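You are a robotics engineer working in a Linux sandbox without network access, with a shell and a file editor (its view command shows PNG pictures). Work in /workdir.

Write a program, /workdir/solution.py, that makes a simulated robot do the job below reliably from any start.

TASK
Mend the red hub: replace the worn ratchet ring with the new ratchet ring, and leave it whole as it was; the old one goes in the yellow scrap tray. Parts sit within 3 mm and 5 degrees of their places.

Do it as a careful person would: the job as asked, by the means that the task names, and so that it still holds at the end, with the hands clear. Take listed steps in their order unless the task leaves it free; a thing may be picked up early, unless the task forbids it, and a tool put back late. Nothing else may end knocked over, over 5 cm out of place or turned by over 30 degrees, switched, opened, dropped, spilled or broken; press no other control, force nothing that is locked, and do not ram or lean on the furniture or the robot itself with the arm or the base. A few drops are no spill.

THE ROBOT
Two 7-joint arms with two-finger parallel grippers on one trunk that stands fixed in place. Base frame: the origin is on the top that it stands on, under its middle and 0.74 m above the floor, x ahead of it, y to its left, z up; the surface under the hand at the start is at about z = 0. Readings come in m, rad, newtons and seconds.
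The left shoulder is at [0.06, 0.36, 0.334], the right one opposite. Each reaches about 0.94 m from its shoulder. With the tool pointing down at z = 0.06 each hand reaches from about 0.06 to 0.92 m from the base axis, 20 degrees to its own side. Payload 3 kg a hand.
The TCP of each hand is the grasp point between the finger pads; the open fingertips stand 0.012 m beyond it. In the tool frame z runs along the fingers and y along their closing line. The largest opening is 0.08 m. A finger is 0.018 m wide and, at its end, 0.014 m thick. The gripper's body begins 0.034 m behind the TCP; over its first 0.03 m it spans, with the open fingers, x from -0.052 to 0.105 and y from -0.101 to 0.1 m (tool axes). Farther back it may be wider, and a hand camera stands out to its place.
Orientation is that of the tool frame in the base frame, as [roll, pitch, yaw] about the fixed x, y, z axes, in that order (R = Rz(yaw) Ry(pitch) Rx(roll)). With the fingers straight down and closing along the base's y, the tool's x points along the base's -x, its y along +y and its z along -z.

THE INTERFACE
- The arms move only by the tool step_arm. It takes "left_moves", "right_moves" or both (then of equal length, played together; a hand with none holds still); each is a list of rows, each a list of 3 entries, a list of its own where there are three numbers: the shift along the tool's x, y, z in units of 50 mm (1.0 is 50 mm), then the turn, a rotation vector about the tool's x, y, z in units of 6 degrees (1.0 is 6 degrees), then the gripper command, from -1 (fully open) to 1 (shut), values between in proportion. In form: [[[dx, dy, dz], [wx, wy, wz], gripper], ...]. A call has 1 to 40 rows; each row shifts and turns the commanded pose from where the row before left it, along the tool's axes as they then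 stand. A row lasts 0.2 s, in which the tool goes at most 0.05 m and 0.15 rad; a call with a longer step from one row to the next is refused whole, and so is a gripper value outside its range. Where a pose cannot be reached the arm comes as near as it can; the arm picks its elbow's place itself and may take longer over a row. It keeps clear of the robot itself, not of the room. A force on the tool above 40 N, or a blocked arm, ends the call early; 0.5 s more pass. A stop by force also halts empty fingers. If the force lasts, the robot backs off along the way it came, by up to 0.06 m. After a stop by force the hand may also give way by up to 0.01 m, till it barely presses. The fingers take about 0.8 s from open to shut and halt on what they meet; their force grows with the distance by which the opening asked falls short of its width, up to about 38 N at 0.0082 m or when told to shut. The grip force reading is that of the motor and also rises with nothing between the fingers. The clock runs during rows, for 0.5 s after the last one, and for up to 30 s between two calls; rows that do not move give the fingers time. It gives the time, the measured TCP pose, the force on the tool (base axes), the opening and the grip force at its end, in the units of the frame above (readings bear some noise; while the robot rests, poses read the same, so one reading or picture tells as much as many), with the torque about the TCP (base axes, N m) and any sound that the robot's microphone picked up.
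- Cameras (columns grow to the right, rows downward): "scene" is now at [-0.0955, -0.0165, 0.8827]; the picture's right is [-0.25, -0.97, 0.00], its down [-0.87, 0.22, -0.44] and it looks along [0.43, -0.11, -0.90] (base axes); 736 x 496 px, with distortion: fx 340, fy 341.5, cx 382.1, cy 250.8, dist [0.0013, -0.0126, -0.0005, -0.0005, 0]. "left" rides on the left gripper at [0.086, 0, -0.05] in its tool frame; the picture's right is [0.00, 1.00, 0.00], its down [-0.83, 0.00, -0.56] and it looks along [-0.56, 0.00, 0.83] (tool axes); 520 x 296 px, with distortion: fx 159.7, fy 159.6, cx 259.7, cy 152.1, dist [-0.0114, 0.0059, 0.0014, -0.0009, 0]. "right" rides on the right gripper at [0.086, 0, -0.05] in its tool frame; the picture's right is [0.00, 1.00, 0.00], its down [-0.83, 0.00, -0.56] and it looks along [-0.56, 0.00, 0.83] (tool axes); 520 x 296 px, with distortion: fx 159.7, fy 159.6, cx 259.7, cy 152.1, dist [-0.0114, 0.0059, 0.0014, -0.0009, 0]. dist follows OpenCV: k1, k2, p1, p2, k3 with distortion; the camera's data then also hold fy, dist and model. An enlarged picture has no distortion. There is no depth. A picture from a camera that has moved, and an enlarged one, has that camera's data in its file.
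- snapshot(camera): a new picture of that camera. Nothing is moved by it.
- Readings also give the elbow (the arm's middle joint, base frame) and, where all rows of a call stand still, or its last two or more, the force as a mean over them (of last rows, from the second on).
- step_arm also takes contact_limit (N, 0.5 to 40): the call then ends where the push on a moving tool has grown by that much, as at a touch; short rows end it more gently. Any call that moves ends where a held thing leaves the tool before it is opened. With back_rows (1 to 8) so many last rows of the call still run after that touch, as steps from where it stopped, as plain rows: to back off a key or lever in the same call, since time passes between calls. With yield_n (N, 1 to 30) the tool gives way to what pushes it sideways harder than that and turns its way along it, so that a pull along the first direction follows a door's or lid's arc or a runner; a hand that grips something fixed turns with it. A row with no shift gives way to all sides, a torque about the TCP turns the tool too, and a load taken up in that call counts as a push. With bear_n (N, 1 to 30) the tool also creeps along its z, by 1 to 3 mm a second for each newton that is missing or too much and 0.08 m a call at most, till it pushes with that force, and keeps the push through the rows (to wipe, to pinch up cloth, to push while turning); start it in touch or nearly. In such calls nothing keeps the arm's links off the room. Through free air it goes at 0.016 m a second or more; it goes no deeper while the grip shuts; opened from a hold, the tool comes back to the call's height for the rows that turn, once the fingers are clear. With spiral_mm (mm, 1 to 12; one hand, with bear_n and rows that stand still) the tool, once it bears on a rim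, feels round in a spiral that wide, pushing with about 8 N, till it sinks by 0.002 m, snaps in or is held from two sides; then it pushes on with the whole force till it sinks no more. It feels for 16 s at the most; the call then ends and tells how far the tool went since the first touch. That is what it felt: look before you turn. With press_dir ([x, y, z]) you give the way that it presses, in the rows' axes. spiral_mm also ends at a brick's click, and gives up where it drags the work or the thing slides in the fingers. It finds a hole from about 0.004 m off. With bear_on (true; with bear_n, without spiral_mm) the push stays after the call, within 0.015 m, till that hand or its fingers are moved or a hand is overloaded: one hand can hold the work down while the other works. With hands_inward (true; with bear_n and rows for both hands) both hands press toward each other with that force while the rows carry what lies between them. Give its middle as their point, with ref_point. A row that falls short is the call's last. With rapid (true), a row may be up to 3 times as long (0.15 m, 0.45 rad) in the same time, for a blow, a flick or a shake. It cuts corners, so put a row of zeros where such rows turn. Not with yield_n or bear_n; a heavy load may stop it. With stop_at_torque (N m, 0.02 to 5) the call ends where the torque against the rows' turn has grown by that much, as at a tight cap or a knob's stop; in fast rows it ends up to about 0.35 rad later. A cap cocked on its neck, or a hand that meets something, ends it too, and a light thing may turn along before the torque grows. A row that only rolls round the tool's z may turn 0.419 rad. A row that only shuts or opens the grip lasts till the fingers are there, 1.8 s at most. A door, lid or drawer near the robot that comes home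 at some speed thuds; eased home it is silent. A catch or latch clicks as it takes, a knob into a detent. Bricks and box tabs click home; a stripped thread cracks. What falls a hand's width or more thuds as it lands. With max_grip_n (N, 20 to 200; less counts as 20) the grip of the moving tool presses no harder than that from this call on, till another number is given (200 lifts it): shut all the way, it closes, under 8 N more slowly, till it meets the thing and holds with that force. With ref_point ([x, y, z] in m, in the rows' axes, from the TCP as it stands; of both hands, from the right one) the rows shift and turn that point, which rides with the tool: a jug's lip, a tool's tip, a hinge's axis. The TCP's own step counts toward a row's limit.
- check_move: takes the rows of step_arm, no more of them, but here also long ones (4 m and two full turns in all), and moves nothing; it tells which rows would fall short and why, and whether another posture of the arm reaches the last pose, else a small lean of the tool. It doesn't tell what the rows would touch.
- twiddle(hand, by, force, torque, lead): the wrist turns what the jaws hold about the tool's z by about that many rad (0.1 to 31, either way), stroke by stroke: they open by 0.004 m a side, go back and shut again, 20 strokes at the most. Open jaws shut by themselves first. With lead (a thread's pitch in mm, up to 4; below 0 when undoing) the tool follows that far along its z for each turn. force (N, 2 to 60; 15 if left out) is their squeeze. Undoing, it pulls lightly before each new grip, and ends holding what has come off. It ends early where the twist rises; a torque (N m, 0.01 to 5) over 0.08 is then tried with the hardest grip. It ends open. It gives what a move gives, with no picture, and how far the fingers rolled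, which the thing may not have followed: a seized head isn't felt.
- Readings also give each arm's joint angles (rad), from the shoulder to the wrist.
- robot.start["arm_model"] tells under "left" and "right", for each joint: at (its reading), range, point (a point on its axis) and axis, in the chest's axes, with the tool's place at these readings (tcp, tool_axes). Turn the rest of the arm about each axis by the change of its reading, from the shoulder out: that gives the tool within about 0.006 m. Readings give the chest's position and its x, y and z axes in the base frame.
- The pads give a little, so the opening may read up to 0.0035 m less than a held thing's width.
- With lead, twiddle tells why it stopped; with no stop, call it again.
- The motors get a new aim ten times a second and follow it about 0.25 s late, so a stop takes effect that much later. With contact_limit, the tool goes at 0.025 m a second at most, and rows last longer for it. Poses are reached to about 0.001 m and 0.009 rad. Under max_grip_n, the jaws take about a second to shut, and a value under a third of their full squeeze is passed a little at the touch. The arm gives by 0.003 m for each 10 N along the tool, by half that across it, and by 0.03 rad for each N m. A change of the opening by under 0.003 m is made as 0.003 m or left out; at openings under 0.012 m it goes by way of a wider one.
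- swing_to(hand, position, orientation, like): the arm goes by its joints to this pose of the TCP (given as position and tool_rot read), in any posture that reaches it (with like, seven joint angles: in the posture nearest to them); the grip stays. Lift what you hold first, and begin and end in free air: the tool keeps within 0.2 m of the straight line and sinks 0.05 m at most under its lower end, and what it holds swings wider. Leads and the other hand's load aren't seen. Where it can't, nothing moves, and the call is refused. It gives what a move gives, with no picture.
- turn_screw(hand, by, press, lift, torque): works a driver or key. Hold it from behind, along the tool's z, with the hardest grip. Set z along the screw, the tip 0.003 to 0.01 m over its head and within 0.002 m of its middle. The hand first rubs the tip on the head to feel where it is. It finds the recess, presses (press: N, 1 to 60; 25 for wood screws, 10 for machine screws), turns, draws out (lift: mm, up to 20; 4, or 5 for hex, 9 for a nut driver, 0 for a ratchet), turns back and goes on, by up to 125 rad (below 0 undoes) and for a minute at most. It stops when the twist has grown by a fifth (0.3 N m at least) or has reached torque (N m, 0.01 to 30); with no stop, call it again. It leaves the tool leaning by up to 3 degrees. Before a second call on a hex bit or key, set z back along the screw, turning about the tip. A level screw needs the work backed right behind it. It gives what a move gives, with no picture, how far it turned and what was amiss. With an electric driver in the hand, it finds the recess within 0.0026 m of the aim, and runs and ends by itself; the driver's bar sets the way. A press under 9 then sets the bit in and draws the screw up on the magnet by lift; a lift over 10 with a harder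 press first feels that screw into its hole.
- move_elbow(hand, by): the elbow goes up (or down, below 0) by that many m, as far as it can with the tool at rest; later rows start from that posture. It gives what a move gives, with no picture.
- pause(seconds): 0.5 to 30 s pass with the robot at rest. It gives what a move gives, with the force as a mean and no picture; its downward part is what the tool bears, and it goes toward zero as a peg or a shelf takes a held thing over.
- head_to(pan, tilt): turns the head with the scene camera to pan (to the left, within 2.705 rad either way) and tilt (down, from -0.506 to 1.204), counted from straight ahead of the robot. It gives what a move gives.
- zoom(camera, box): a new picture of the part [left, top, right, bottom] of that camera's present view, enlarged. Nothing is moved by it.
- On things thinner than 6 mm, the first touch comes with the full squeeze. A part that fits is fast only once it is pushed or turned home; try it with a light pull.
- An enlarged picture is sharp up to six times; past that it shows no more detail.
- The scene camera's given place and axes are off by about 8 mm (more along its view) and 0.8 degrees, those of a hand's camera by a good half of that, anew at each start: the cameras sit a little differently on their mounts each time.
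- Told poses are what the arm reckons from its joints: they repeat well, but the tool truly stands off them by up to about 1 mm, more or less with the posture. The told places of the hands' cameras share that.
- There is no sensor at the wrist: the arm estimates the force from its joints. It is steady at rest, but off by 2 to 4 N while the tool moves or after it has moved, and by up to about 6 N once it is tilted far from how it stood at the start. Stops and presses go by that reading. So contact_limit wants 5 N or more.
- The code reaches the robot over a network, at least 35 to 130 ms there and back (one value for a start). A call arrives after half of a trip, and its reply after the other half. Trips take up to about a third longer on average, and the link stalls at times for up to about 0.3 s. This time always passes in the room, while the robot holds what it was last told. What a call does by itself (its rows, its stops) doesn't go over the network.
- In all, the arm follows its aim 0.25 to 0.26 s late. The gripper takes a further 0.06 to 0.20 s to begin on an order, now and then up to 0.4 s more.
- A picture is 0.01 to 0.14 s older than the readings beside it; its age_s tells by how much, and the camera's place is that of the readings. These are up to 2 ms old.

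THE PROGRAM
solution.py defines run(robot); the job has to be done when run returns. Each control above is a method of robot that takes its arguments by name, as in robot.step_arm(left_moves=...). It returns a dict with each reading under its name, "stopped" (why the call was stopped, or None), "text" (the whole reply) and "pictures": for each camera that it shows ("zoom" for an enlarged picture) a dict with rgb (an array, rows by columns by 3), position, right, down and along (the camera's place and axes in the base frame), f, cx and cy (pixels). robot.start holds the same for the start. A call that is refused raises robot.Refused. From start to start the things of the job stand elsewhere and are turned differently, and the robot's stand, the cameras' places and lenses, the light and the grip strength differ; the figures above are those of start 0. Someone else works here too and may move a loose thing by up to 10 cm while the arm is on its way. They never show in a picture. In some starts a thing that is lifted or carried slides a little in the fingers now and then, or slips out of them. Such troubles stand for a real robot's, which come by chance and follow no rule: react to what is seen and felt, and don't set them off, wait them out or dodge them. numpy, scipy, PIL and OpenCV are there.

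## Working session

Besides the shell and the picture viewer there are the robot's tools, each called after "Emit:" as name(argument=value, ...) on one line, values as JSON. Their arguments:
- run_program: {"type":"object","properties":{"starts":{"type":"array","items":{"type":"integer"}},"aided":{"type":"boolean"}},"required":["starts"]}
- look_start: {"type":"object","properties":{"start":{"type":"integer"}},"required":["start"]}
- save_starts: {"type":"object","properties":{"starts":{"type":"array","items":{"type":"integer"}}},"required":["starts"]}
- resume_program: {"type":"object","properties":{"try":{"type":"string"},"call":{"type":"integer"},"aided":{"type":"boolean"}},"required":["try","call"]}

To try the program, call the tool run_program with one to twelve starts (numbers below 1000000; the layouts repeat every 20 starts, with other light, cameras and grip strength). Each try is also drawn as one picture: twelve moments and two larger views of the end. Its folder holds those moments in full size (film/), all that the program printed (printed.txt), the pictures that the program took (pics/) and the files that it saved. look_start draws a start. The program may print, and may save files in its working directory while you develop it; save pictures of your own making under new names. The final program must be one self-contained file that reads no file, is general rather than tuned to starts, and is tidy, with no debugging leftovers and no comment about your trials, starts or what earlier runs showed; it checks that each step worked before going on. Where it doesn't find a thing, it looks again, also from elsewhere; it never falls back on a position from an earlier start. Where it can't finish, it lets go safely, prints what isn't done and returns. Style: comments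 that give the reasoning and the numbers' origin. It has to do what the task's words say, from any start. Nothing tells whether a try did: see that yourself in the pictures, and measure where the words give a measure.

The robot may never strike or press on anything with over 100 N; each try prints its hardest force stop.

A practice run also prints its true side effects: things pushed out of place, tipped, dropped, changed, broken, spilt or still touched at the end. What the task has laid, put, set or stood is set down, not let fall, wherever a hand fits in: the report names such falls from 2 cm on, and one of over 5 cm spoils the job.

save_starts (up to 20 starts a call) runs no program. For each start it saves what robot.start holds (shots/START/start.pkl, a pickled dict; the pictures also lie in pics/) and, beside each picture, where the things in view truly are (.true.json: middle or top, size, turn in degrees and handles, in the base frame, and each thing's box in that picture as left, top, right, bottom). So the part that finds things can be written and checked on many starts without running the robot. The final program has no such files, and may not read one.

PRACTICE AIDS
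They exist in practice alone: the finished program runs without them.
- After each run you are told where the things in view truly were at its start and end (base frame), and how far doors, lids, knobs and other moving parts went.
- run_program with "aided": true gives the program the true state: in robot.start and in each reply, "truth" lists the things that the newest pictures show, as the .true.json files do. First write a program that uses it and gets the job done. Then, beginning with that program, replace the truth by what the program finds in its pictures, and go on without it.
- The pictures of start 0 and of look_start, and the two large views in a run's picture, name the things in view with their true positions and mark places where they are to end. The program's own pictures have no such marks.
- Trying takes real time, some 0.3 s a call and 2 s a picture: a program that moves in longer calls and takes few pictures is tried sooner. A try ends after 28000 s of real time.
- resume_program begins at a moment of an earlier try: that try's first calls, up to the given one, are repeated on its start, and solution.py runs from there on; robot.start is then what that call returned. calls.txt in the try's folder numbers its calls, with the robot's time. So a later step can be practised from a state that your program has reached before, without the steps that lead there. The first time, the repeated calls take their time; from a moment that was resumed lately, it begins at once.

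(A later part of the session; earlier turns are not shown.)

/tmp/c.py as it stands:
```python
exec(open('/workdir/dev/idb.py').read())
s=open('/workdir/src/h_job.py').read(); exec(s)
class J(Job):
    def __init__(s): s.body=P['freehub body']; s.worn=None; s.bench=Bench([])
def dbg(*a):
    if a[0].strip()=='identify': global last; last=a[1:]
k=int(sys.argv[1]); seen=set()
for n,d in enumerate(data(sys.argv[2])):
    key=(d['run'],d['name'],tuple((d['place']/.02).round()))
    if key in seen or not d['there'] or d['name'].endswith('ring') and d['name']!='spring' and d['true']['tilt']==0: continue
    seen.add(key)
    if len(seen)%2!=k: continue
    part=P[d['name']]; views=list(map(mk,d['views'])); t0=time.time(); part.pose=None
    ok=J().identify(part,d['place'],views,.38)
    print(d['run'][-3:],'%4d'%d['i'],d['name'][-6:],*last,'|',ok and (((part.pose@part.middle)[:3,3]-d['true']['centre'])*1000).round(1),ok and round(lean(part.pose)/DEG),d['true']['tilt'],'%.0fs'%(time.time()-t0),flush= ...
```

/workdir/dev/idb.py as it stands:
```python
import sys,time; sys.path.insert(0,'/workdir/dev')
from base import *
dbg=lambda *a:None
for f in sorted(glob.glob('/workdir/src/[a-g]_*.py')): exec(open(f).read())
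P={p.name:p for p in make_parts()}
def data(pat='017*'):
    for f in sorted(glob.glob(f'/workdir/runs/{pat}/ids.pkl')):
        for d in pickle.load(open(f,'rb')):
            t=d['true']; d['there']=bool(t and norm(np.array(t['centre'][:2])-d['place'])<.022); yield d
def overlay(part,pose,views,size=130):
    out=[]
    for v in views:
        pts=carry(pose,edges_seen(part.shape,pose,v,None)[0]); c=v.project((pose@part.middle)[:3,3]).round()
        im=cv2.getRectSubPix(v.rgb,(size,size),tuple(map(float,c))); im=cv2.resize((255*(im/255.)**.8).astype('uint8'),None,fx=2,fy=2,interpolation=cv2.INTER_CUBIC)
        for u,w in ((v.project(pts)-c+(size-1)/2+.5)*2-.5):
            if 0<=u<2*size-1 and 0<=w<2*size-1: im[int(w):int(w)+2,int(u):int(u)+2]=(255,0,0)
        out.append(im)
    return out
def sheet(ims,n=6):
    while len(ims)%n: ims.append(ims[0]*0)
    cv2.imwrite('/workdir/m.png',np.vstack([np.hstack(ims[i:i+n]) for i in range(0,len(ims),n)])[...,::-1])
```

```bash
cd /workdir && ls && ls src dev && wc -l src/*.py && ls /tmp/c.py && cat src/a_head.py src/h_job.py
```

```text
dev
m.png
m0.png
m1.png
m2.png
m3.png
m4.png
pics
runs
shots
solution.py
src
src_014
start0
t.py
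dev:
aim.py
base.py
build.py
cal.pkl
col.py
drop.py
e1.py
e2.py
e3.py
e4.py
e5.py
e6.py
e7.py
e8.py
ed.py
idb.py
ids.py
kin.py
lib0.py
map.py
mont.py
o.sh
ov.py
pads.pkl
plan.py
prof.py
rec.py
s.sh
shapes.py
srch.py
surv.py
t.sh
view.py
z.py

src:
a_head.py
b_geometry.py
c_edges.py
d_parts.py
e_arm.py
f_bench.py
g_grips.py
h_job.py
i_job2.py
   30 src/a_head.py
   68 src/b_geometry.py
  161 src/c_edges.py
  155 src/d_parts.py
  267 src/e_arm.py
  251 src/f_bench.py
   97 src/g_grips.py
  432 src/h_job.py
  360 src/i_job2.py
 1821 total
/tmp/c.py
"""Mend the red hub: change its worn ratchet ring for the new one.

The service leaflet gives the order on the upright axle: ratchet ring, spring,
freehub body, end cap. Cap, body and spring are stood on the bench, the worn
ring is laid in the scrap tray, and the hub is built up again with the new ring.

Every place comes from this run's pictures. Each part is measured just before it
is gripped, in the fingers before it is set down, and again where it was left.
A part that is not where it should be is searched for, and stood up if need be.

Lengths are in metres and angles in radians, unless mm or degrees are named.
"""
import functools
import itertools

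import cv2
import numpy as np
from numpy.linalg import inv, norm
from scipy.spatial.transform import Rotation

MM = 0.001
DEG = np.pi / 180


class Trouble(Exception):
    """A step did not work out. The job looks again and goes on from what it sees."""


class Stuck(Exception):
    """The job cannot go on."""


# ---------------------------------------------------------------- the job

# Margins of fingers and hand: on the way, and at a grip where there is room or not.
WIDE, ROOMY, TIGHT = (20 * MM, 24 * MM), (8 * MM, 24 * MM), (0, 8 * MM)
ABOVE_HUB = 0.22        # TCP height from which the hub is looked at


class Job:
    def __init__(self, robot):
        self.robot = robot
        self.readings = dict(robot.start)
        self.arms = [Arm(robot, side, self.readings) for side in ("left", "right")]
        self.arm = None         # the arm that is out; the other one is parked
        self.bench = Bench([arm.shoulder for arm in self.arms])
        self.parts = self.cap, self.body, self.spring, self.worn, self.new = make_parts()
        self.new.where = "bench"
        self.hub_yaw = 0.0
        self.wall = 0.6         # no part of an arm goes farther ahead than this
        self.cap_is_fast = False
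        self.first_survey = {}

    # Getting about.

    def heights(self, without=None, likely=False):
        return self.bench.heights([part for part in self.parts if part is not without
                                   and part.pose is not None and not on_axle(part)], likely)

    def held(self):
        return next((part for part in self.parts if part.where == "hand"), None)

    def other(self, arm):
        return next(other for other in self.arms if other is not arm)

    def room(self, arm, heights, margins):
        """The parked arm's shoulder bulges 0.14 m to both sides, over the bench."""
        other, barred = self.other(arm), PLACES[..., 0] > self.wall
        for side in (-0.07, 0.07):
            barred |= away_from(other.shoulder + side * other.parked[:3, 1]) < 0.07
        return Room(np.where(barred, np.float32(2), heights), *margins)

    def route(self, start, goal, room):
        """The least height at which the arm can cross from start to goal, and its joint
        angles along that way: short swings, so that it keeps to what was checked."""
        arm, part = self.arm, self.held()
        load = finger_points(arm.opening)
        if part:
            load = np.vstack([load, carry(part.in_hand, part.corners())])

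        def clear(joints):
            tool = arm.forward(joints)[0]
            hand = np.vstack([carry(tool, HAND), arm.link_points(joints)])
            return not room.overlap(carry(tool, load) - [0, 0, 20 * MM], hand).any()

        low, high = sorted((start[2, 3], goal[2, 3]))
        # A far end may be in reach only lower down; then the way slopes.
        for z in np.r_[np.arange(high, 0.56, 0.02), np.arange(high - 0.03, low, -0.03), low]:
            first, last = (shift(z=max(z - pose[2, 3], 0)) @ pose for pose in (start, goal))
            ends = [arm.solve(first), arm.solve(last)]
            if ends[0] is None and gap(arm.tool, first)[0] < MM:
                ends[0] = arm.reading("joint angles")
            if ends[0] is None or ends[1] is None or z > goal[2, 3] and not arm.can_sink(goal, z):
                continue
            sweep = abs(ends[1] - ends[0]) @ [0.8, 0.7, 0.4, 0.5, 0.25, 0.25, 0.12]   # lever arms
            if all(map(clear, np.linspace(*ends, int(sweep / 0.02) + 2))):
                return z, np.linspace(*ends, int(sweep / 0.4) + 2)[1:]
        return None

    def way_to(self, goal):
        """The routes to goal: direct, or else by way of the open air over the bench's
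        middle, or else passing closer to things. None if there is no way."""
        arm = self.arm
        if arm.solve(goal) is not None:
            heights = self.heights()
            first, last = (shift(*arm.home - pose[:3, 3]) @ pose for pose in (arm.tool, goal))
            plumb = hand_down(arm.home)
            detours = [], [plumb], [first, last], [first, plumb], [plumb, last]
            for margins, stops in itertools.product((WIDE, TIGHT), detours):
                room, poses = self.room(arm, heights, margins), [arm.tool, *stops, goal]
                legs = list(itertools.takewhile(bool, map(self.route, poses, poses[1:], itertools.repeat(room))))
                if len(legs) == len(poses) - 1:
                    return legs
        return None

    def travel(self, goal):
        """Up, across and down to goal. False if the arm does not get there."""
        arm, legs = self.arm, self.way_to(goal)
        if legs is None:
            return False
        for z, swings in legs:
            if z > arm.tool[2, 3] + MM and (arm.rise(z - arm.tool[2, 3], 25 * MM)
                                            or arm.tool[2, 3] < z - 10 * MM):
                return False
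            if not all(arm.swing(joints) for joints in swings):
                return False
        if gap(arm.tool, goal)[0] > 5 * MM:
            if not arm.can_go(goal) or arm.step(arm.rows(goal, 25 * MM)):
                return False
        return gap(arm.tool, goal)[0] < 10 * MM

    def approach(self, tool, opening, part):
        """To the height HOVER over this grip on the bench: quickly as far as it is
        sure to be clear, and from there on by feel."""
        arm, hover = self.arm, shift(z=HOVER) @ tool
        joints = arm.solve(hover)
        depth = self.room(arm, self.heights(without=part), TIGHT).overlap(
            carry(hover, finger_points(opening)),
            np.vstack([carry(hover, HAND), arm.link_points(joints)])).max()
        over = depth + 25 * MM if depth else 0
        if not (self.travel(shift(z=over) @ hover) and arm.can_go(tool)):
            return False
        if self.held() is None:
            arm.open_to(opening)
        if over and arm.lower(hover) > 3 * MM:
            arm.rise(HOVER)
            return False
        return True

    def park(self):
        return self.travel(self.arm.parked)

    def use(self, arm):
        if arm is not self.arm:
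            if self.arm and not self.park():
                raise Stuck(f"the {self.arm.side} arm cannot get out of the way")
            self.arm = arm
        if not arm.pad_views:
            # Over the middle of the bench, with light things behind the black pads.
            for yaw in (0, -0.6, 0.6):
                if self.travel(hand_down(arm.home, yaw, 25 * DEG)) and arm.find_mount():
                    arm.grey = bench_grey(arm.tiles())
                    return
            raise Stuck(f"the {arm.side} camera does not show its own fingers")

    def fitting(self, arm, tools, openings, heights, margins=(ROOMY, TIGHT)):
        """The numbers of those tool poses that the arm can take and has room for."""
        given = set()
        for margin in margins:
            room = self.room(arm, heights, margin)
            for number, (tool, opening) in enumerate(zip(tools, np.resize(openings, len(tools)))):
                fingers = carry(tool, finger_points(opening))
                if number in given or room.overlap(fingers, carry(tool, HAND)).any():
                    continue
                joints = arm.solve(tool)
                if (joints is not None and not room.overlap(hand=arm.link_points(joints)).any()
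                        and arm.can_sink(tool, ABOVE_HUB)):
                    given.add(number)
                    yield number

    def heights_at_axle(self):
        """On the axle the fingers pass close by the hub, as the holds provide."""
        heights = self.heights()
        heights[away_from(self.bench.hub[:3, 3]) < 0.033] = 0.108
        return heights

    def hub_hand(self, z, yaw=0.0):
        return hand_down((*self.bench.hub[:2, 3], z), self.hub_yaw + yaw)

    # Finding things.

    def survey(self, around):
        """Look down on the bench from five sides of this place, and map it."""
        arm, stations = self.arm, {}
        for offset in (-0.12, 0.13), (0.11, 0.13), (0, 0), (0.11, -0.13), (-0.12, -0.13):
            # At a tilt of 18 degrees the tiles reach from the robot's feet to the leaflets.
            # The same poses as at first are preferred, so that the pictures can be compared.
            for yaw in sorted(SPINS[::3], key=lambda yaw: (offset, yaw) not in self.first_survey):
                tool = hand_down((*(around + offset), 0.48), yaw, 18 * DEG) @ shift(-0.086, 0, 0.05)
                if self.travel(tool):
                    stations[offset, yaw] = arm.tiles()
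                    break
        if not stations:
            raise Stuck("the arm cannot get over the bench")
        arm.grey = bench_grey(views_of(stations))
        for view in views_of(stations):
            view.grey = arm.grey
        return stations

    def hub_sightings(self):
        """Places where the head's camera sees something like the hub, best first."""
        width, height = self.robot.start["pictures"]["scene"]["rgb"].shape[1::-1]
        for pan in (0, -0.5, 0.5):
            self.robot.head_to(pan=pan, tilt=1.15)
            box = [0.2 * width, 0.15 * height, 0.8 * width, 0.75 * height]
            picture = self.robot.zoom(camera="scene", box=box)["pictures"]["zoom"]
            view = View(picture, camera_pose(picture))
            view.grey = bench_grey([view])
            dbg('scene', [(p, hub_likeness([view])[cell_of(p)]) for p in peaks(hub_likeness([view]), 0.08, 0.1)])  #D
            likeness = hub_likeness([view]) * (PLACES[..., 0] < self.wall - 0.15)
            yield from itertools.islice(peaks(likeness, 0.08, 0.15), 2)

    def find_hub(self):
        """Roughly with the head's camera, better from above, and finely close up."""
        for place in self.hub_sightings():
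            # An arm works best about half a metre from its shoulder.
            self.arms.sort(key=lambda arm: abs(norm(place - arm.shoulder[:2]) - 0.5))
            self.use(self.arms[0])
            self.first_survey = self.survey(place)
            likeness = hub_likeness(views_of(self.first_survey)) * (away_from(place) < 0.06)
            dbg('survey hub', likeness.max(), PLACES[np.unravel_index(likeness.argmax(), CELLS)])  #D
            if likeness.max() < 0.4:
                continue
            self.surveyed_around = place
            self.bench.hub = shift(*next(peaks(likeness, 0.08, 0)))
            self.bench.survey(self.first_survey)
            tools = [hand_down((*self.bench.hub[:2, 3], AXLE_TOP - PALM), yaw) for yaw in SPINS]
            for number in self.fitting(self.arm, tools, OPEN, self.heights_at_axle()):
                if (self.travel(shift(z=ABOVE_HUB - tools[number][2, 3]) @ tools[number])
                        and self.arm.can_go(tools[number])):
                    self.hub_yaw = SPINS[number]
                    break
            if self.measure_whole_hub():
                self.wall = self.bench.hub[0, 3] + 0.38     # the room's is 0.44 m behind the hub
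                for part in (self.cap, self.body, self.spring, self.worn):
                    part.pose, part.near = self.seat(part), self.bench.hub[:2, 3]
                return
        raise Stuck("no red hub was found")

    def seat(self, part):
        return self.bench.hub @ shift(z=part.seat) @ turn(z=self.hub_yaw)

    def look_at_hub(self, yaw=0.0):
        if not self.travel(self.hub_hand(ABOVE_HUB, yaw)):
            return None
        outline = np.vstack([ring_of(29 * MM, 0.105), ring_of(15 * MM, 0.18)])
        return self.arm.look_at(carry(self.bench.hub, outline), 10 * MM)

    def measure_whole_hub(self):
        """Fit the hub as seen from three sides. That also shows the camera's tilt,
        which the short pads alone leave uncertain by some 0.4 degrees."""
        arm = self.arm
        shape = Shape(HUB.sections[0] / MM,
                      *[(p.shape.sections[0] + [0, p.seat]) / MM for p in (self.body, self.cap)])
        views = [view for view in map(self.look_at_hub, (0.9, -0.9, 0)) if view]
        if not views:
            return False
        moves = grid(span(12 * MM, MM), span(12 * MM, MM), [0])
        hub, _ = seek(shape, views, [self.bench.hub], moves, [MM, MM, MM, 1e-4], blur=MM)
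        edges = [edges_seen(shape, hub, view, None) for view in views]

        def model(numbers):
            mount, pose = arm.told_mount @ nudge(numbers[:6]), shift(*numbers[6:]) @ hub
            return arm.pad_model(mount) + [(view, inv(view.tool @ mount) @ pose, *e)
                                           for view, e in zip(views, edges)]

        error = inv(arm.told_mount) @ arm.mount
        numbers = fit(model, np.r_[error[:3, 3], rotvec(error), 0, 0, 0],
                      MOUNT_SPREAD + [2 * MM] * 3, reaches=(4, 3, 3, 2, 2), prior=np.zeros(9))
        agreement = np.mean([view.agreement(*rest) for view, *rest in model(numbers)[2:]])
        dbg('whole hub', agreement, hub[:3, 3] + numbers[6:], numbers[:6] * 1000, rotvec(error) * 1000)  #D
        if agreement < 0.3:
            return False
        arm.mount = arm.told_mount @ nudge(numbers[:6])
        self.bench.hub = shift(*hub[:3, 3] + numbers[6:])
        for view in views_of(self.first_survey) + views:
            view.camera = view.tool @ arm.mount
        self.bench.survey(self.first_survey)
        for view in views:
            self.bench.refine(view)
        return True

    def measure_axle(self):
        """The bare axle shows its place best, and from the very posture that threads it."""
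        self.use(self.arms[0])
        view = self.look_at_hub()
        if view:
            moves = grid(span(2 * MM, 0.5 * MM), span(2 * MM, 0.5 * MM), [0])
            hub, agreement = seek(HUB, [view], [self.bench.hub], moves, [MM, MM, 0.3 * MM, 1e-4])
            dbg('axle', agreement, hub[:3, 3], (hub - self.bench.hub)[:3, 3] * 1000)  #D
            if agreement > 0.4:
                self.bench.hub = shift(*hub[:3, 3])
                return
        raise Stuck("the axle is not bare")

    def check(self, part, pose, within=10 * MM):
        """Look whether the part is about at this pose on the bench; note how it truly is."""
        view = self.arm.look_at(carry(pose, part.corners()), within + 15 * MM)
        moves = grid(span(within, MM), span(within, MM), [0])
        found, agreement = seek(part.shape, [view], [pose], moves, [MM, MM, 0.2 * MM, 0.3 * DEG],
                                self.bench.hub, blur=0.7 * MM)
        part.near = pose[:2, 3]
        part.pose = right_way(part, found, [view]) if shows(part, found, agreement, [view], least=0.4) else None
        return part.pose is not None

    def check_axle(self, part):
        """Look whether the part is on the axle, and whether it sits home there."""
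        views = [self.look_at_hub()]
        seat = self.seat(part)
        if not views[0]:
            raise Stuck("the arm cannot get over the hub")
        moves = grid(span(1.5 * MM, 0.5 * MM), span(1.5 * MM, 0.5 * MM), span(MM, MM))
        costs = [0.03 * norm(moves, axis=1) / MM]
        pose, agreement = seek(part.shape, views, [seat], moves, [0.5 * MM] * 3 + [DEG],
                               self.bench.hub, costs)
        off = (pose - seat)[:3, 3]
        dbg('   seat', part.name, off * 1000)  #D
        if (shows(part, pose, agreement, views, self.bench.hub, part.least)
                and norm(off[:2]) < 2.5 * MM and abs(off[2]) < 1.5 * MM and lean(pose) < 3.5 * DEG):
            part.pose, part.where = shift(*off[:2]) @ seat, "hub"
            return True
        # Not home. It may hang anywhere up the axle, also askew: that takes two views.
        views += [view for view in [self.look_at_hub(1.2) or self.look_at_hub(-1.2)] if view]
        askew = [turn(*np.array([np.cos(a), np.sin(a)]) * tip * DEG)
                 for tip in (12, 25) for a in np.arange(8) * np.pi / 4]
        guesses = [shift(z=z - part.seat) @ seat @ part.middle @ tipped @ inv(part.middle)
                   for z in np.arange(part.seat + 4 * MM, AXLE_TOP + 5 * MM, 10 * MM)
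                   for tipped in [np.eye(4), *askew]]
        moves = grid(span(3 * MM, 1.5 * MM), span(3 * MM, 1.5 * MM), span(5 * MM, MM))
        pose, agreement = seek(part.shape, views, guesses, moves, [MM] * 3 + [3 * DEG],
                               self.bench.hub, blur=0.7 * MM, tries=6)
        found = shows(part, pose, agreement, views, self.bench.hub, part.least)
        part.pose, part.where = (pose, "axle") if found else (None, "bench")
        return found

    def inspect(self, part, place, sides=2, least=0.45):
        """Look whether the part lies at this place, and how."""
        for arm in sorted(self.arms, key=lambda arm: arm is not self.arm):
            views = list(itertools.islice(self.close_ups(arm, place), sides))
            if views:
                return self.identify(part, place, views, least)
        return False

    def close_ups(self, arm, place):
        """Pictures of this place from different sides, as near as there is room."""
        taken = []
        for z in (0.08, 0.14, 0.22, 0.37):
            # Back from the place, so that it shows 35 degrees off the vertical.
            back = min(0.7 * (z + 0.05) - 0.086, 0.07)
            tools = [shift(*place) @ turn(z=yaw) @ hand_down((-back, 0, z)) for yaw in SPINS]
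            for number in self.fitting(arm, tools, OPEN, self.heights(), [ROOMY]):
                tool = tools[number]
                if (any(gap(tool, other)[1] < 70 * DEG for other in taken)
                        or self.hidden(np.r_[place, 0.01], (tool @ arm.mount)[:3, 3])):
                    continue
                self.use(arm)
                if self.travel(tool):
                    arm.open_to(OPEN)
                    view = arm.look_at([[*place, 0.01]], 0.055)
                    self.bench.refine(view)
                    taken.append(tool)
                    yield view

    def hidden(self, point, eye):
        """Whether the hub or a part stands in the line of sight from eye to this point."""
        way = np.linspace(point, eye, 40)[3:]
        things = [(self.bench.hub, 0.04, 0.18)]
        things += [(part.pose @ part.middle, part.shape.radius + 5 * MM, part.height + 5 * MM)
                   for part in self.parts if part.pose is not None and part.where == "bench"]
        return any(((norm(way[:, :2] - pose[:2, 3], axis=1) < radius) & (way[:, 2] < top)).any()
                   for pose, radius, top in things if norm(point[:2] - pose[:2, 3]) > 0.015)

    def identify(self, part, place, views, least):
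        """Fit the part as standing, as lying on its side, and as propped up by something.
        The likelier ways get a head start, as the others fit more by chance. One
        picture tells too little about those. On its side, the body's foot tips it by 4 degrees."""
        ways = [((0, 180), 11, 0.5, 0.08), ((94 if part is self.body else 90,), 5, 3, 0.03),
                ((15, 30, 45, 60, 75, 110, 135, 160), 2, 4, 0)]
        steps, fits = span(12 * MM, MM), []
        for tips, levels, tipping, head_start in ways if len(views) > 1 else ways[:1]:
            moves, poses = grid(steps, steps, np.arange(levels) * 2 * MM), resting_poses(part, place, tips)
            pose, agreement = seek(part.shape, views, poses, moves, [MM, MM, 0.5 * MM, tipping * DEG],
                                   costs=[0.004 * moves[:, 2] / MM] * len(poses), blur=0.4 * MM, tries=8)
            fits.append((agreement + head_start, agreement, pose))
        dbg('   identify', len(views), *['%.2f/%.0f' % (f[1], lean(f[2]) / DEG) for f in fits])  #D
        _, agreement, pose = max(fits, key=lambda entry: entry[0])
        if not shows(part, pose, agreement, views, least=least):
            return False
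        pose = right_way(part, pose, views)
        part.pose = levelled(pose) if lean(pose) < 6 * DEG else pose
        part.where = "tray" if part is self.worn and self.in_tray(part) else "bench"
        self.bench.forget((pose @ part.middle)[:3, 3], part.shape.radius + 8 * MM)
        return True

    def find_new_ring(self):
        """Other things are yellow too, but only the ring has the edges of one."""
        def likeness(place):
            near = [view for view in views if view.holds(view.project([*place, 0]), 15)]
            moves = grid(span(8 * MM, MM), span(8 * MM, MM), [0])
            return seek(RING, near, [shift(*place)], moves, [MM, MM, 0.2 * MM, 1e-4])[1] if near else 0

        for attempt in range(3):
            stations = self.resurvey() if attempt else self.first_survey
            views = views_of(stations)
            yellow = blobs(mean_of(views, [coloured(view, "gold") for view in views], 5 * MM), RING.radius)
            places = itertools.islice(peaks(yellow * (PLACES[..., 0] < self.wall - 0.05), 0.04, 0.03), 15)
            places = sorted(places, key=likeness, reverse=True)
            dbg('ring', [(p, likeness(p)) for p in places[:4]])  #D
            least = 0.7 - 0.25 * attempt
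            if any(likeness(place) > least and self.inspect(self.new, place) for place in places[:3]):
                return
        raise Stuck("the new ring was not found")

    def resurvey(self):
        stations = self.survey(self.surveyed_around)
        self.bench.survey(stations)
        for part in self.parts:
            if part.pose is not None and part.where == "bench":
                self.bench.forget(part.pose[:3, 3], part.shape.radius + 8 * MM)
        return stations

    def search_bench(self, part):
        """Look closely where the bench has changed since the start: most where that is in
        the part's colour and near where it was lost. A fallen part rolls some 0.3 m."""
        pairs = [pair for key, views in self.resurvey().items()
                 for pair in zip(views, self.first_survey.get(key, []))]
        if not pairs:
            return False
        news = [changed(view, before) * (0.4 + 0.6 * coloured(view, part.colour)) for view, before in pairs]
        merit = blobs(mean_of([view for view, _ in pairs], news, part.height / 2, 3), part.shape.radius)
        merit *= cv2.dilate((self.heights() > 0).astype(np.uint8), disc(2)) * (away_from(self.bench.hub[:3, 3]) > 0.02)
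        merit /= 1 + (away_from(part.near) / 0.3) ** 2
        for other in self.parts:
            if other.pose is not None:
                merit[away_from((other.pose @ other.middle)[:3, 3]) < other.shape.radius + 8 * MM] *= 0.2
        dbg('likely', part.name, ' '.join('(%.3f,%.3f)%.2f' % (*p, merit[cell_of(p)]) for p in itertools.islice(peaks(merit, 0.03, 0.02), 5)))  #D
        # Print on a leaflet can agree with a part by 0.5, but it has not changed by 0.2.
        return any(self.inspect(part, place, least=max(0.38, 0.7 - merit[cell_of(place)]))
                   for place in itertools.islice(peaks(merit, 0.03, 0.07), 4))

    def search(self, part):
        """First where it was last, unless looking there first has just led nowhere."""
        print(f"looking for the {part.name}")
        looks = [self.search_bench, self.check_axle]
        if on_axle(part) and part.searches % 2 == 0:
            looks.reverse()
        part.searches += 1
        for look in looks:
            self.use(self.arms[0])
            if look(part):
                return
        raise Trouble(f"the {part.name} was not found")
```

```bash
cd /workdir && cat src/i_job2.py src/g_grips.py
```

```text
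    # Taking and putting.

    def ways_in(self, part, arms):
        """Arms and grips for the part, the best first. Where the map leaves no room
        at all it may only be too cautious, so the least cramped grips come last."""
        if on_axle(part):
            heights, choices = self.heights_at_axle(), [[end_grips(part, part.pose)]]
        else:
            heights = self.heights(without=part, likely=True)
            choices = [useful_grips(part, part.pose), spare_grips(part, part.pose)]
        chances = []
        for arm, grips in (pair for families in choices for pair in itertools.product(arms, families)):
            tools = [tool for tool, _ in grips]
            openings = [breadth(part, inv(tool) @ part.pose) + SLACK for tool in tools]
            for number in itertools.islice(self.fitting(arm, tools, openings, heights), 4):
                yield arm, *grips[number]
            chances += [(arm, *pair) for pair in zip(grips, openings)]

        rooms, doubts = {arm: self.room(arm, heights, TIGHT) for arm in arms}, []
        for arm, (tool, tilt), opening in chances:
            joints = arm.solve(tool)
            if joints is not None:
                fingers = rooms[arm].overlap(carry(tool, finger_points(opening)))
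                hand = rooms[arm].overlap(hand=np.vstack([carry(tool, HAND), arm.link_points(joints)]))
                if 0 < max(hand.max(), fingers.max()) < LEVELS[-1] and arm.can_sink(tool, ABOVE_HUB):
                    doubts.append((np.mean(fingers > 0) + 10 * hand.mean(), arm, tool, tilt))
        for doubt in sorted(doubts, key=lambda doubt: doubt[0])[:8]:
            yield doubt[1:]

    def take(self, part, arms):
        """Grip the part and lift it clear."""
        if on_axle(part):
            self.use(self.arms[0])
            arms = self.arms[:1]
            if not self.check_axle(part):
                raise Trouble(f"the {part.name} is not on the hub")
        planned, part.square = part.pose, on_axle(part) or lean(part.pose) < STANDING
        for attempt, (arm, tool, part.tilt) in enumerate(self.ways_in(part, arms)):
            dbg('   grip', part.name, arm.side, tool[:3, 3], np.degrees([np.pi - lean(tool), part.tilt]))  #D
            self.use(arm)
            widest = breadth(part, inv(tool) @ planned)
            if on_axle(part):
                if not (self.travel(shift(z=ABOVE_HUB - tool[2, 3]) @ tool) and arm.can_go(tool)):
                    continue
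                arm.open_to(widest + SLACK)
            elif not self.approach(tool, widest + SLACK, part):
                continue
            elif not self.check(part, part.pose):
                raise Trouble(f"the {part.name} is no longer where it was")
            elif gap(part.pose, planned)[1] > 90 * DEG:
                raise Trouble(f"the {part.name} lies the other way round")
            # Where the fingers keep meeting something, a shallower grip has to do.
            if arm.lower(self.off_the_axle(part.pose @ inv(planned) @ tool)) < min(2 + attempt, 5) * MM:
                break
            arm.rise(HOVER)
            part.pose = planned
        else:
            raise Stuck(f"the {part.name} lies where no hand can grip it")

        arm.open_to(0)
        # The pads give, so the opening reads up to 3.5 mm under the width. Off its
        # axis, the body may be caught by its foot, which is 5 mm wider.
        if not part.width - 4.5 * MM < arm.opening < widest + (2 if part.square else 6) * MM:
            self.let_go(part)
            raise Trouble(f"the fingers missed the {part.name}")
        part.in_hand = inv(arm.tool) @ part.pose
        part.in_hand[1, 3] -= (part.in_hand @ part.middle)[1, 3]    # the jaws have centred it
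        way = AXLE_TOP + 15 * MM - part.pose[2, 3] if on_axle(part) else 20 * MM
        part.pose, part.where = None, "hand"
        # The cap takes up to 25 N, for which the arm stretches by 8 mm: so slowly at first.
        if arm.rise(14 * MM, 2 * MM) or arm.rise(way - 8 * MM):
            raise Trouble(f"the {part.name} does not come free")

    def off_the_axle(self, tool):
        """Raised, if the gripper's body would otherwise come down on the axle's top."""
        if norm((tool - self.bench.hub)[:2, 3]) > 0.02:
            return tool
        top = carry(inv(tool) @ self.bench.hub, ring_of(6.1 * MM, AXLE_TOP))
        return shift(z=max(0, (top[:, 2].min() + PALM - MM) / tool[2, 2])) @ tool

    def let_go(self, part):
        """Open, and draw the hand straight up and off the part."""
        self.arm.open_to(max(self.arm.opening, part.width) + SLACK)
        # A slip is reported late, when the hand has gone on by a few centimetres.
        part.where = "axle" if norm((self.arm.tool - self.bench.hub)[:2, 3]) < 0.07 else "bench"
        part.pose, part.near = None, self.arm.tool[:2, 3]
        self.arm.rise(HOVER, 8 * MM)

    def measure_in_hand(self, part):
        """See how the part sits in the fingers now; it may have slid or tipped."""
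        arm = self.arm
        pose = arm.tool @ part.in_hand
        if arm.opening > part.width - 6 * MM:
            view = arm.look_at(carry(pose, part.corners()), 9 * MM)
            slides = grid(span(8 * MM, 0.5 * MM), span(0.5 * MM, 0.5 * MM), span(13 * MM, 0.5 * MM))
            tips = span(24 * DEG, 4 * DEG)
            middle = shift(*(part.in_hand @ part.middle)[:3, 3])
            guesses = [arm.tool @ middle @ turn(y=tip) @ inv(middle) @ part.in_hand for tip in tips]
            # Depth shows only faintly in one view, so no change is assumed without cause.
            costs = [0.006 * abs(slides[:, 0]) / MM + 0.002 * abs(slides[:, 2]) / MM
                     + 0.003 * abs(tip) / DEG for tip in tips]
            pose, agreement = seek(part.shape, [view], guesses, slides @ arm.tool[:3, :3].T,
                                   [0.7 * MM] * 3 + [DEG], costs=costs, blur=0.2 * MM)
            dbg('   in hand', (inv(arm.tool) @ pose - part.in_hand)[:3, 3] * 1000, rotvec(inv(arm.tool) @ pose @ inv(part.in_hand)) / DEG)  #D
            if shows(part, pose, agreement, [view]):
                # Along the line of sight, the picture is no surer than what was expected.
                pose, sight = inv(arm.tool) @ pose, arm.mount[:3, 3] - middle[:3, 3]
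                deeper = (pose @ part.middle - middle)[:3, 3] @ sight / norm(sight)
                part.in_hand = shift(*-np.clip(deeper / 2, -MM, MM) * sight / norm(sight)) @ pose
                return True
            return False
        raise Trouble(f"the {part.name} is no longer in the fingers")

    def spots(self):
        """Bare places on the bench, the best first: roomy, about 13 cm from the hub,
        and not so near the robot's own body that the arm is cramped."""
        room = cv2.distanceTransform((self.heights() == 0).astype(np.uint8), cv2.DIST_L2, 5) * CELL
        merit = 1 + 3 * np.minimum(room, 0.055) - 0.6 * abs(away_from(self.bench.hub[:3, 3]) - 0.13)
        for place, wanted in [(np.zeros(2), 0.24)] + [(arm.shoulder, 0.3) for arm in self.arms]:
            merit -= (wanted - away_from(place)).clip(0)
        return list(itertools.islice(peaks(merit * (room > 0.03), 0.03, 0), 30))

    def set_down(self, part, places, level, taker=None):
        """Set the held part down at the best of these places, on a surface this high; if a
        taker is named, so that this arm has a useful grip on it. False if there is no way."""
        arm = self.arm
        yaw = np.arctan2(-arm.tool[0, 1], arm.tool[1, 1])

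        def tool_for(place, spin, tip):
            pose = hand_down((0, 0, 0), yaw + spin, part.tilt + tip) @ part.in_hand
            if part.square and not tip:
                pose = levelled(pose)
            pose = shift(*place - (pose @ part.middle)[:2, 3]) @ pose
            return part.rested(pose, level) @ inv(part.in_hand)

        def settled(pose):
            return part.rested(levelled(pose) if lean(pose) < part.topples else pose, level)

        heights, opening = self.heights(likely=True), part.width + SLACK
        resting = settled(tool_for(np.zeros(2), 0, 0) @ part.in_hand)
        grips = [tool for family in useful_grips(part, resting) for tool, _ in family]

        @functools.cache
        def handy(x, y, spin):
            tools = [shift(x, y) @ turn(z=spin) @ tool for tool in grips]
            # Turning a part takes much room, and it may roll a little first.
            margins = [TIGHT if lean(resting) < STANDING else ROOMY]
            return next(self.fitting(taker, tools, opening, heights, margins), -1) >= 0

        def ways_down():
            """A flat part may be set down on its edge, for more room or more reach."""
            for tip in TILTS[abs(TILTS) <= max(part.topples - 40 * DEG, 0) * part.square]:
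                choices = [(place, spin, tip) for place in places for spin in SPINS]
                tools = [tool_for(*choice) for choice in choices]
                numbers = (number for number in self.fitting(arm, tools, opening, heights) if not taker
                           or handy(*choices[number][0], choices[number][1] * (lean(resting) > STANDING)))
                for number in itertools.islice(numbers, 4):
                    yield tools[number], choices[number]

        for tool, choice in ways_down():
            dbg('   down', part.name, arm.side, tool[:3, 3], np.degrees([part.tilt, choice[2]]))  #D
            if not self.approach(tool, opening, part):
                continue
            if not self.still_free(part, choice[0], level):
                self.resurvey()
                raise Trouble("something has moved where the part was to go")
            self.measure_in_hand(part)
            # Aimed 3 mm too deep, so that it is the touch that ends the way.
            if arm.lower(shift(z=-3 * MM) @ tool_for(*choice)) > 12 * MM:
                arm.rise(HOVER)
                self.resurvey()
                raise Trouble(f"something is in the way where the {part.name} was to go")
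            pose = arm.tool @ part.in_hand
            arm.rise(0.7 * MM)
            self.let_go(part)
            part.where = "bench"
            self.check(part, settled(pose), 10 * MM if lean(pose) < 5 * DEG else 20 * MM)
            return True
        return False

    def still_free(self, part, place, level):
        """Someone else works here too, so a place is looked at just before it is used."""
        patch = np.vstack([ring_of(radius * MM, level) for radius in (6, 12, 18, 24)]) + [*place, 0]
        view = self.arm.look_at(patch, 20 * MM)
        pixels = view.project(patch)
        load = view.project(carry(self.arm.tool @ part.in_hand, part.corners()))
        pixels = pixels[pixels[:, 1] < load[:, 1].min() - 10]
        wanted = coloured(view, "gold") if level else plain(view, 2).astype(np.float32)
        dbg('   free', len(pixels), sample(wanted, pixels[None]).mean() if len(pixels) else -1)  #D
        return not len(pixels) or sample(wanted, pixels[None]).mean() > 0.9

    def in_tray(self, part):
        """Whether the part has yellow all round it, as the tray may have been moved."""
        around = ring_of(part.shape.radius + 7 * MM, TRAY_FLOOR) + [*part.pose[:2, 3], 0]
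        view = self.arm.look_at(around, 10 * MM)
        dbg('   in tray', sample(coloured(view, "gold"), view.project(around)[None]).mean())  #D
        return sample(coloured(view, "gold"), view.project(around)[None]).mean() > 0.7

    def tray_places(self):
        """Places well inside the tray, as it stands now, the middle first."""
        if self.bench.tray is None:
            self.resurvey()
        if self.bench.tray is None:
            raise Stuck("no yellow tray was found")
        depth = self.bench.tray.depth(PLACES)
        return list(peaks(depth, 0.01, 0.032))

    def thread(self, part):
        """Lower the held part over the axle to its seat, and let go of it there.
        False if it is held at a tilt for which the hand has no room at the hub."""
        arm = self.arm

        def tool_for(z, spin):
            pose = hand_down((0, 0, 0), self.hub_yaw + spin, part.tilt) @ part.in_hand
            pose = shift(*(self.bench.hub - pose)[:3, 3] + [0, 0, z]) @ levelled(pose)
            return pose @ inv(part.in_hand)

        tools = [tool_for(part.seat, spin) for spin in SPINS]
        for number in self.fitting(arm, tools, part.width + SLACK, self.heights_at_axle(), [TIGHT]):
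            if self.travel(tool_for(AXLE_TOP + 28 * MM, SPINS[number])):
                break
        else:
            return False
        spin = SPINS[number]
        arm.heard = ""
        for attempt in range(3):
            self.measure_in_hand(part)
            home = self.off_the_axle(tool_for(part.seat - MM, spin))
            arm.lower(tool_for(AXLE_TOP + 3 * MM, spin))
            self.slide_on(home, 6 * MM if part is self.cap else 2.5 * MM)
            dbg('   thread', part.name, (arm.tool - home)[:3, 3] * 1000)  #D
            if (arm.tool @ part.in_hand)[2, 3] < AXLE_TOP - 4 * MM:
                break
            arm.rise(28 * MM)       # it stands on the axle's top: measure again
        else:
            raise Trouble(f"the {part.name} does not go over the axle")
        if part is self.cap:
            self.press()
        self.let_go(part)
        self.check_axle(part)
        return True

    def slide_on(self, home, near):
        """Down the axle till the hand is this near home. Its bevels take up about 1 mm
        of error, at some 12 N; where the part stops on a rim, it is tried all round."""
        arm = self.arm
        for aside in [np.zeros(3)] * 2 + list(ring_of(1.2 * MM, 0, 6)[[0, 3, 1, 5, 2, 4]]):
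            left = arm.tool[2, 3] - home[2, 3]
            if left < near:
                return
            if aside.any():
                arm.step(arm.rows(shift(*aside[:2], left + 1.5 * MM) @ home, 3 * MM))
            if not arm.rise(home[2, 3] - arm.tool[2, 3], 2 * MM, contact_limit=14):
                return

    def press(self):
        """Push down till the cap snaps home, which takes up to about 25 N. The arm gives
        by 0.3 mm for each newton, so a step of 1 mm adds some 3 N."""
        arm = self.arm
        pushed = 0.0
        while "snap" not in arm.heard and arm.reading("force")[2] < 32 and pushed < 25 * MM:
            arm.rise(-1.5 * MM, 0.75 * MM)
            pushed += 1.5 * MM
        arm.rise(max(arm.reading("force")[2], 0) * 0.3 * MM, 2 * MM)
        self.cap_is_fast = "snap" in arm.heard

    def press_cap(self):
        """Push on the cap's top with the shut fingers."""
        arm = self.arm
        if not self.travel(self.hub_hand(ABOVE_HUB)):
            raise Stuck("the arm cannot get over the hub")
        arm.open_to(0)
        arm.lower(self.hub_hand(self.cap.seat + self.cap.height + TIPS - 2 * MM))
        self.press()
        arm.rise(20 * MM)
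        arm.open_to(OPEN)
        if not self.check_axle(self.cap) or self.cap.where != "hub":
            raise Stuck("the end cap is not home")

    # The order of the work.

    def advance(self, part, goal):
        """Do the next thing that brings this part nearer to its goal."""
        main, other = self.arms
        if part.where != "hand":
            if part.pose is None:
                return self.search(part)
            # The arm that takes it should be one that can also deliver it.
            arms = [other, main] if goal == "tray" and part.relayed else [main, other]
            self.take(part, arms)
        fit_for_axle = part.square and part.tilt in TILTS[:4] and self.arm is main
        if goal == "hub" and fit_for_axle and self.thread(part):
            return
        if goal == "tray" and self.set_down(part, self.tray_places(), TRAY_FLOOR):
            if part.pose is not None and self.in_tray(part):
                part.where = "tray"
            return
        # By way of the bench it gets a better grip, or comes to the other arm.
        part.relayed = goal == "tray" and self.arm is main
        if not any(self.set_down(part, self.spots(), 0, taker)
                   for taker in (other if part.relayed else main, None)):
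            raise Stuck(f"there is no place for the {part.name}")

    def bring(self, part, goal):
        for _ in range(20):
            if part.where == goal and part.pose is not None:
                return
            try:
                self.advance(part, goal)
            except Trouble as trouble:
                print(trouble)
                if part.where == "hand" and self.arm.opening < part.width - 6 * MM:
                    self.robot.pause(seconds=3)     # it may still be rolling
                    self.let_go(part)
        raise Stuck(f"the {part.name} did not get to the {goal}")

    def mend(self):
        for arm in self.arms:       # back from the wall, before anything is swung
            if arm.tool[0, 3] > 0.46:
                arm.step(arm.rows(shift(x=0.46 - arm.tool[0, 3]) @ arm.tool, 25 * MM))
        for self.arm in self.arms + self.arms[:1]:
            self.park()
        self.arm = None
        self.find_hub()
        self.find_new_ring()
        for part in (self.cap, self.body, self.spring):
            self.bring(part, "bench")
        self.bring(self.worn, "tray")
        self.measure_axle()
        for part in (self.new, self.spring, self.body, self.cap):
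            self.bring(part, "hub")
        if not self.cap_is_fast:
            self.press_cap()
        if not self.inspect(self.worn, self.worn.pose[:2, 3], sides=1):     # someone may have moved it
            self.worn.pose = None
        self.bring(self.worn, "tray")

    def leave(self):
        """Put down what is still in the hand, and take the hand away from the work."""
        part = self.held()
        try:
            if part and not self.set_down(part, self.spots(), 0):
                self.arm.rise(-self.arm.tool[2, 3], 2 * MM, contact_limit=TOUCH)
        except (Stuck, Trouble) as reason:
            print(reason)
        if self.held():
            self.let_go(part)
        if self.arm and not self.park():
            self.arm.rise(HOVER)


def run(robot):
    job = Job(robot)
    try:
        job.mend()
        print("The hub is mended, and the worn ring lies in the scrap tray.")
    except (Stuck, Trouble, robot.Refused) as reason:
        print(f"Not done: {reason}.")
    job.leave()


# ---------------------------------------------------------------- grips

SPINS = np.array(sorted(range(-165, 181, 15), key=abs)) * DEG      # the least turn first
TILTS = np.radians([0, 15, -15, 30, -28, 45])       # the last two are too much for the axle
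SLACK = 12 * MM         # the fingers open this much wider than a part
STANDING = 30 * DEG     # a part that leans less is gripped along its axis


def useful_grips(part, pose):
    """Families of grips from which the part can be stood up or put on the axle, the
    best first. A grip is a tool pose, and the hand's tilt for setting the part down."""
    if lean(pose) > STANDING:
        return [turning_grips(part, pose)]
    return [end_grips(part, pose)] + [carrying_grips(part, pose, tilt) for tilt in TILTS[1:4]]


def spare_grips(part, pose):
    """Families of grips that only get the part out of a cramped place."""
    return [carrying_grips(part, pose, tilt) for tilt in TILTS[0 if lean(pose) > STANDING else 4:]]


def end_grips(part, pose):
    """Grips along the part's axis, from above."""
    return [(pose @ hand_down((0, 0, part.hold), spin), 0.0) for spin in SPINS]


def turning_grips(part, pose):
    """Grips that take a fallen part across its axis, so that tilting the hand
    stands it up. Near the bench the hand can tilt from about -30 to 55 degrees,
    so a part that is upside down is first laid on its side. Best first."""
    axis, fallen = pose[:3, 2], lean(pose)
    goal = 90 * DEG if fallen > 130 * DEG else 0.0
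    # On its side a narrow ring stays up only if it is put down nearly square.
    allowed = 12 * DEG if goal else part.topples - 12 * DEG
    bearings = SPINS[::2] if fallen > 172 * DEG else [np.arctan2(axis[1], axis[0])]
    middle = (pose @ part.middle)[:3, 3]
    grips = []
    for bearing, way, tilt in itertools.product(bearings, (1, -1), np.arange(-33, 58, 3) * DEG):
        if way * tilt < -20 * DEG:
            continue
        tool = hand_down(middle, bearing + (way < 0) * np.pi, tilt)
        for short in np.arange(0, allowed, 3 * DEG):
            last = tilt - way * (fallen - goal - short)
            grip = place_pads(part, pose, tool, last) if -36 * DEG < last < 64 * DEG else None
            if grip is not None:
                grips.append((short + 0.1 * max(abs(tilt), abs(last)), grip, last))
                break
    return [grip[1:] for grip in sorted(grips, key=lambda grip: grip[0])]


def carrying_grips(part, pose, tilt):
    """Grips from all sides with the hand at this tilt, that keep the part as it lies."""
    middle = (pose @ part.middle)[:3, 3]
    tools = [place_pads(part, pose, hand_down(middle, yaw, tilt), tilt) for yaw in SPINS]
    return sorted([(tool, tilt) for tool in tools if tool is not None],
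                  key=lambda grip: round(abs(grip[0][:3, 1] @ pose[:3, 2]) * 4))


def breadth(part, pose):
    """Of the part at this pose in the tool's frame, along the fingers' closing line."""
    across = abs(pose[1, 2])
    return part.width * np.sqrt(1 - min(across, 1) ** 2) + part.height * across


def place_pads(part, pose, tool, last):
    """Slide this grip till the pads hold most of the part, while fingers and hand
    stay off the bench both now and at the last tilt. None if they can't."""
    in_hand, corners = inv(tool) @ pose, part.corners()
    slides = grid(span(16 * MM, MM), [0], span(20 * MM, MM))
    fits = np.ones(len(slides), bool)
    for up in (tool[2, :3], hand_down((0, 0, 0), 0, last)[2, :3]):
        ground = (carry(in_hand, corners) @ up).min()
        lowest = min((FINGER @ up).min() - 1 * MM, (HAND @ up).min() - 4.5 * MM)
        fits &= slides @ up + lowest > ground
    # The pads, less their rounded rim, on the part's axis where it is as wide as its grip.
    wall = carry(in_hand, np.linspace(*part.wall, 30)[:, None] * [0, 0, 1]) - slides[:, None]
    held = ((abs(wall[..., 0]) < 8 * MM) & (abs(wall[..., 2] - 3 * MM) < 8 * MM)).mean(1)
    held = held * np.ptp(part.wall) * fits - 0.05 * norm(wall.mean(1) - [0, 0, 3 * MM], axis=1)
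    return tool @ shift(*slides[held.argmax()]) if held.max() > 4 * MM else None


def resting_poses(part, place, tips):
    """The part on the bench at this place, tipped by these degrees toward all sides."""
    poses = []
    for tipped in np.radians(tips):
        if tipped < 100 * DEG or part.shape not in (RING, SPRING):     # these look the same both ways
            count = max(1, round(np.sin(tipped) * 18 * (1 + (len(tips) == 1))))
            poses += [part.rested(shift(*place) @ turn(z=bearing) @ turn(y=tipped) @ inv(part.middle), 0)
                      for bearing in np.arange(count) * 2 * np.pi / count]
    return poses


def levelled(pose):
    """The same pose with its z axis straight up."""
    return shift(*pose[:3, 3]) @ turn(z=np.arctan2(pose[1, 0], pose[0, 0]))
```

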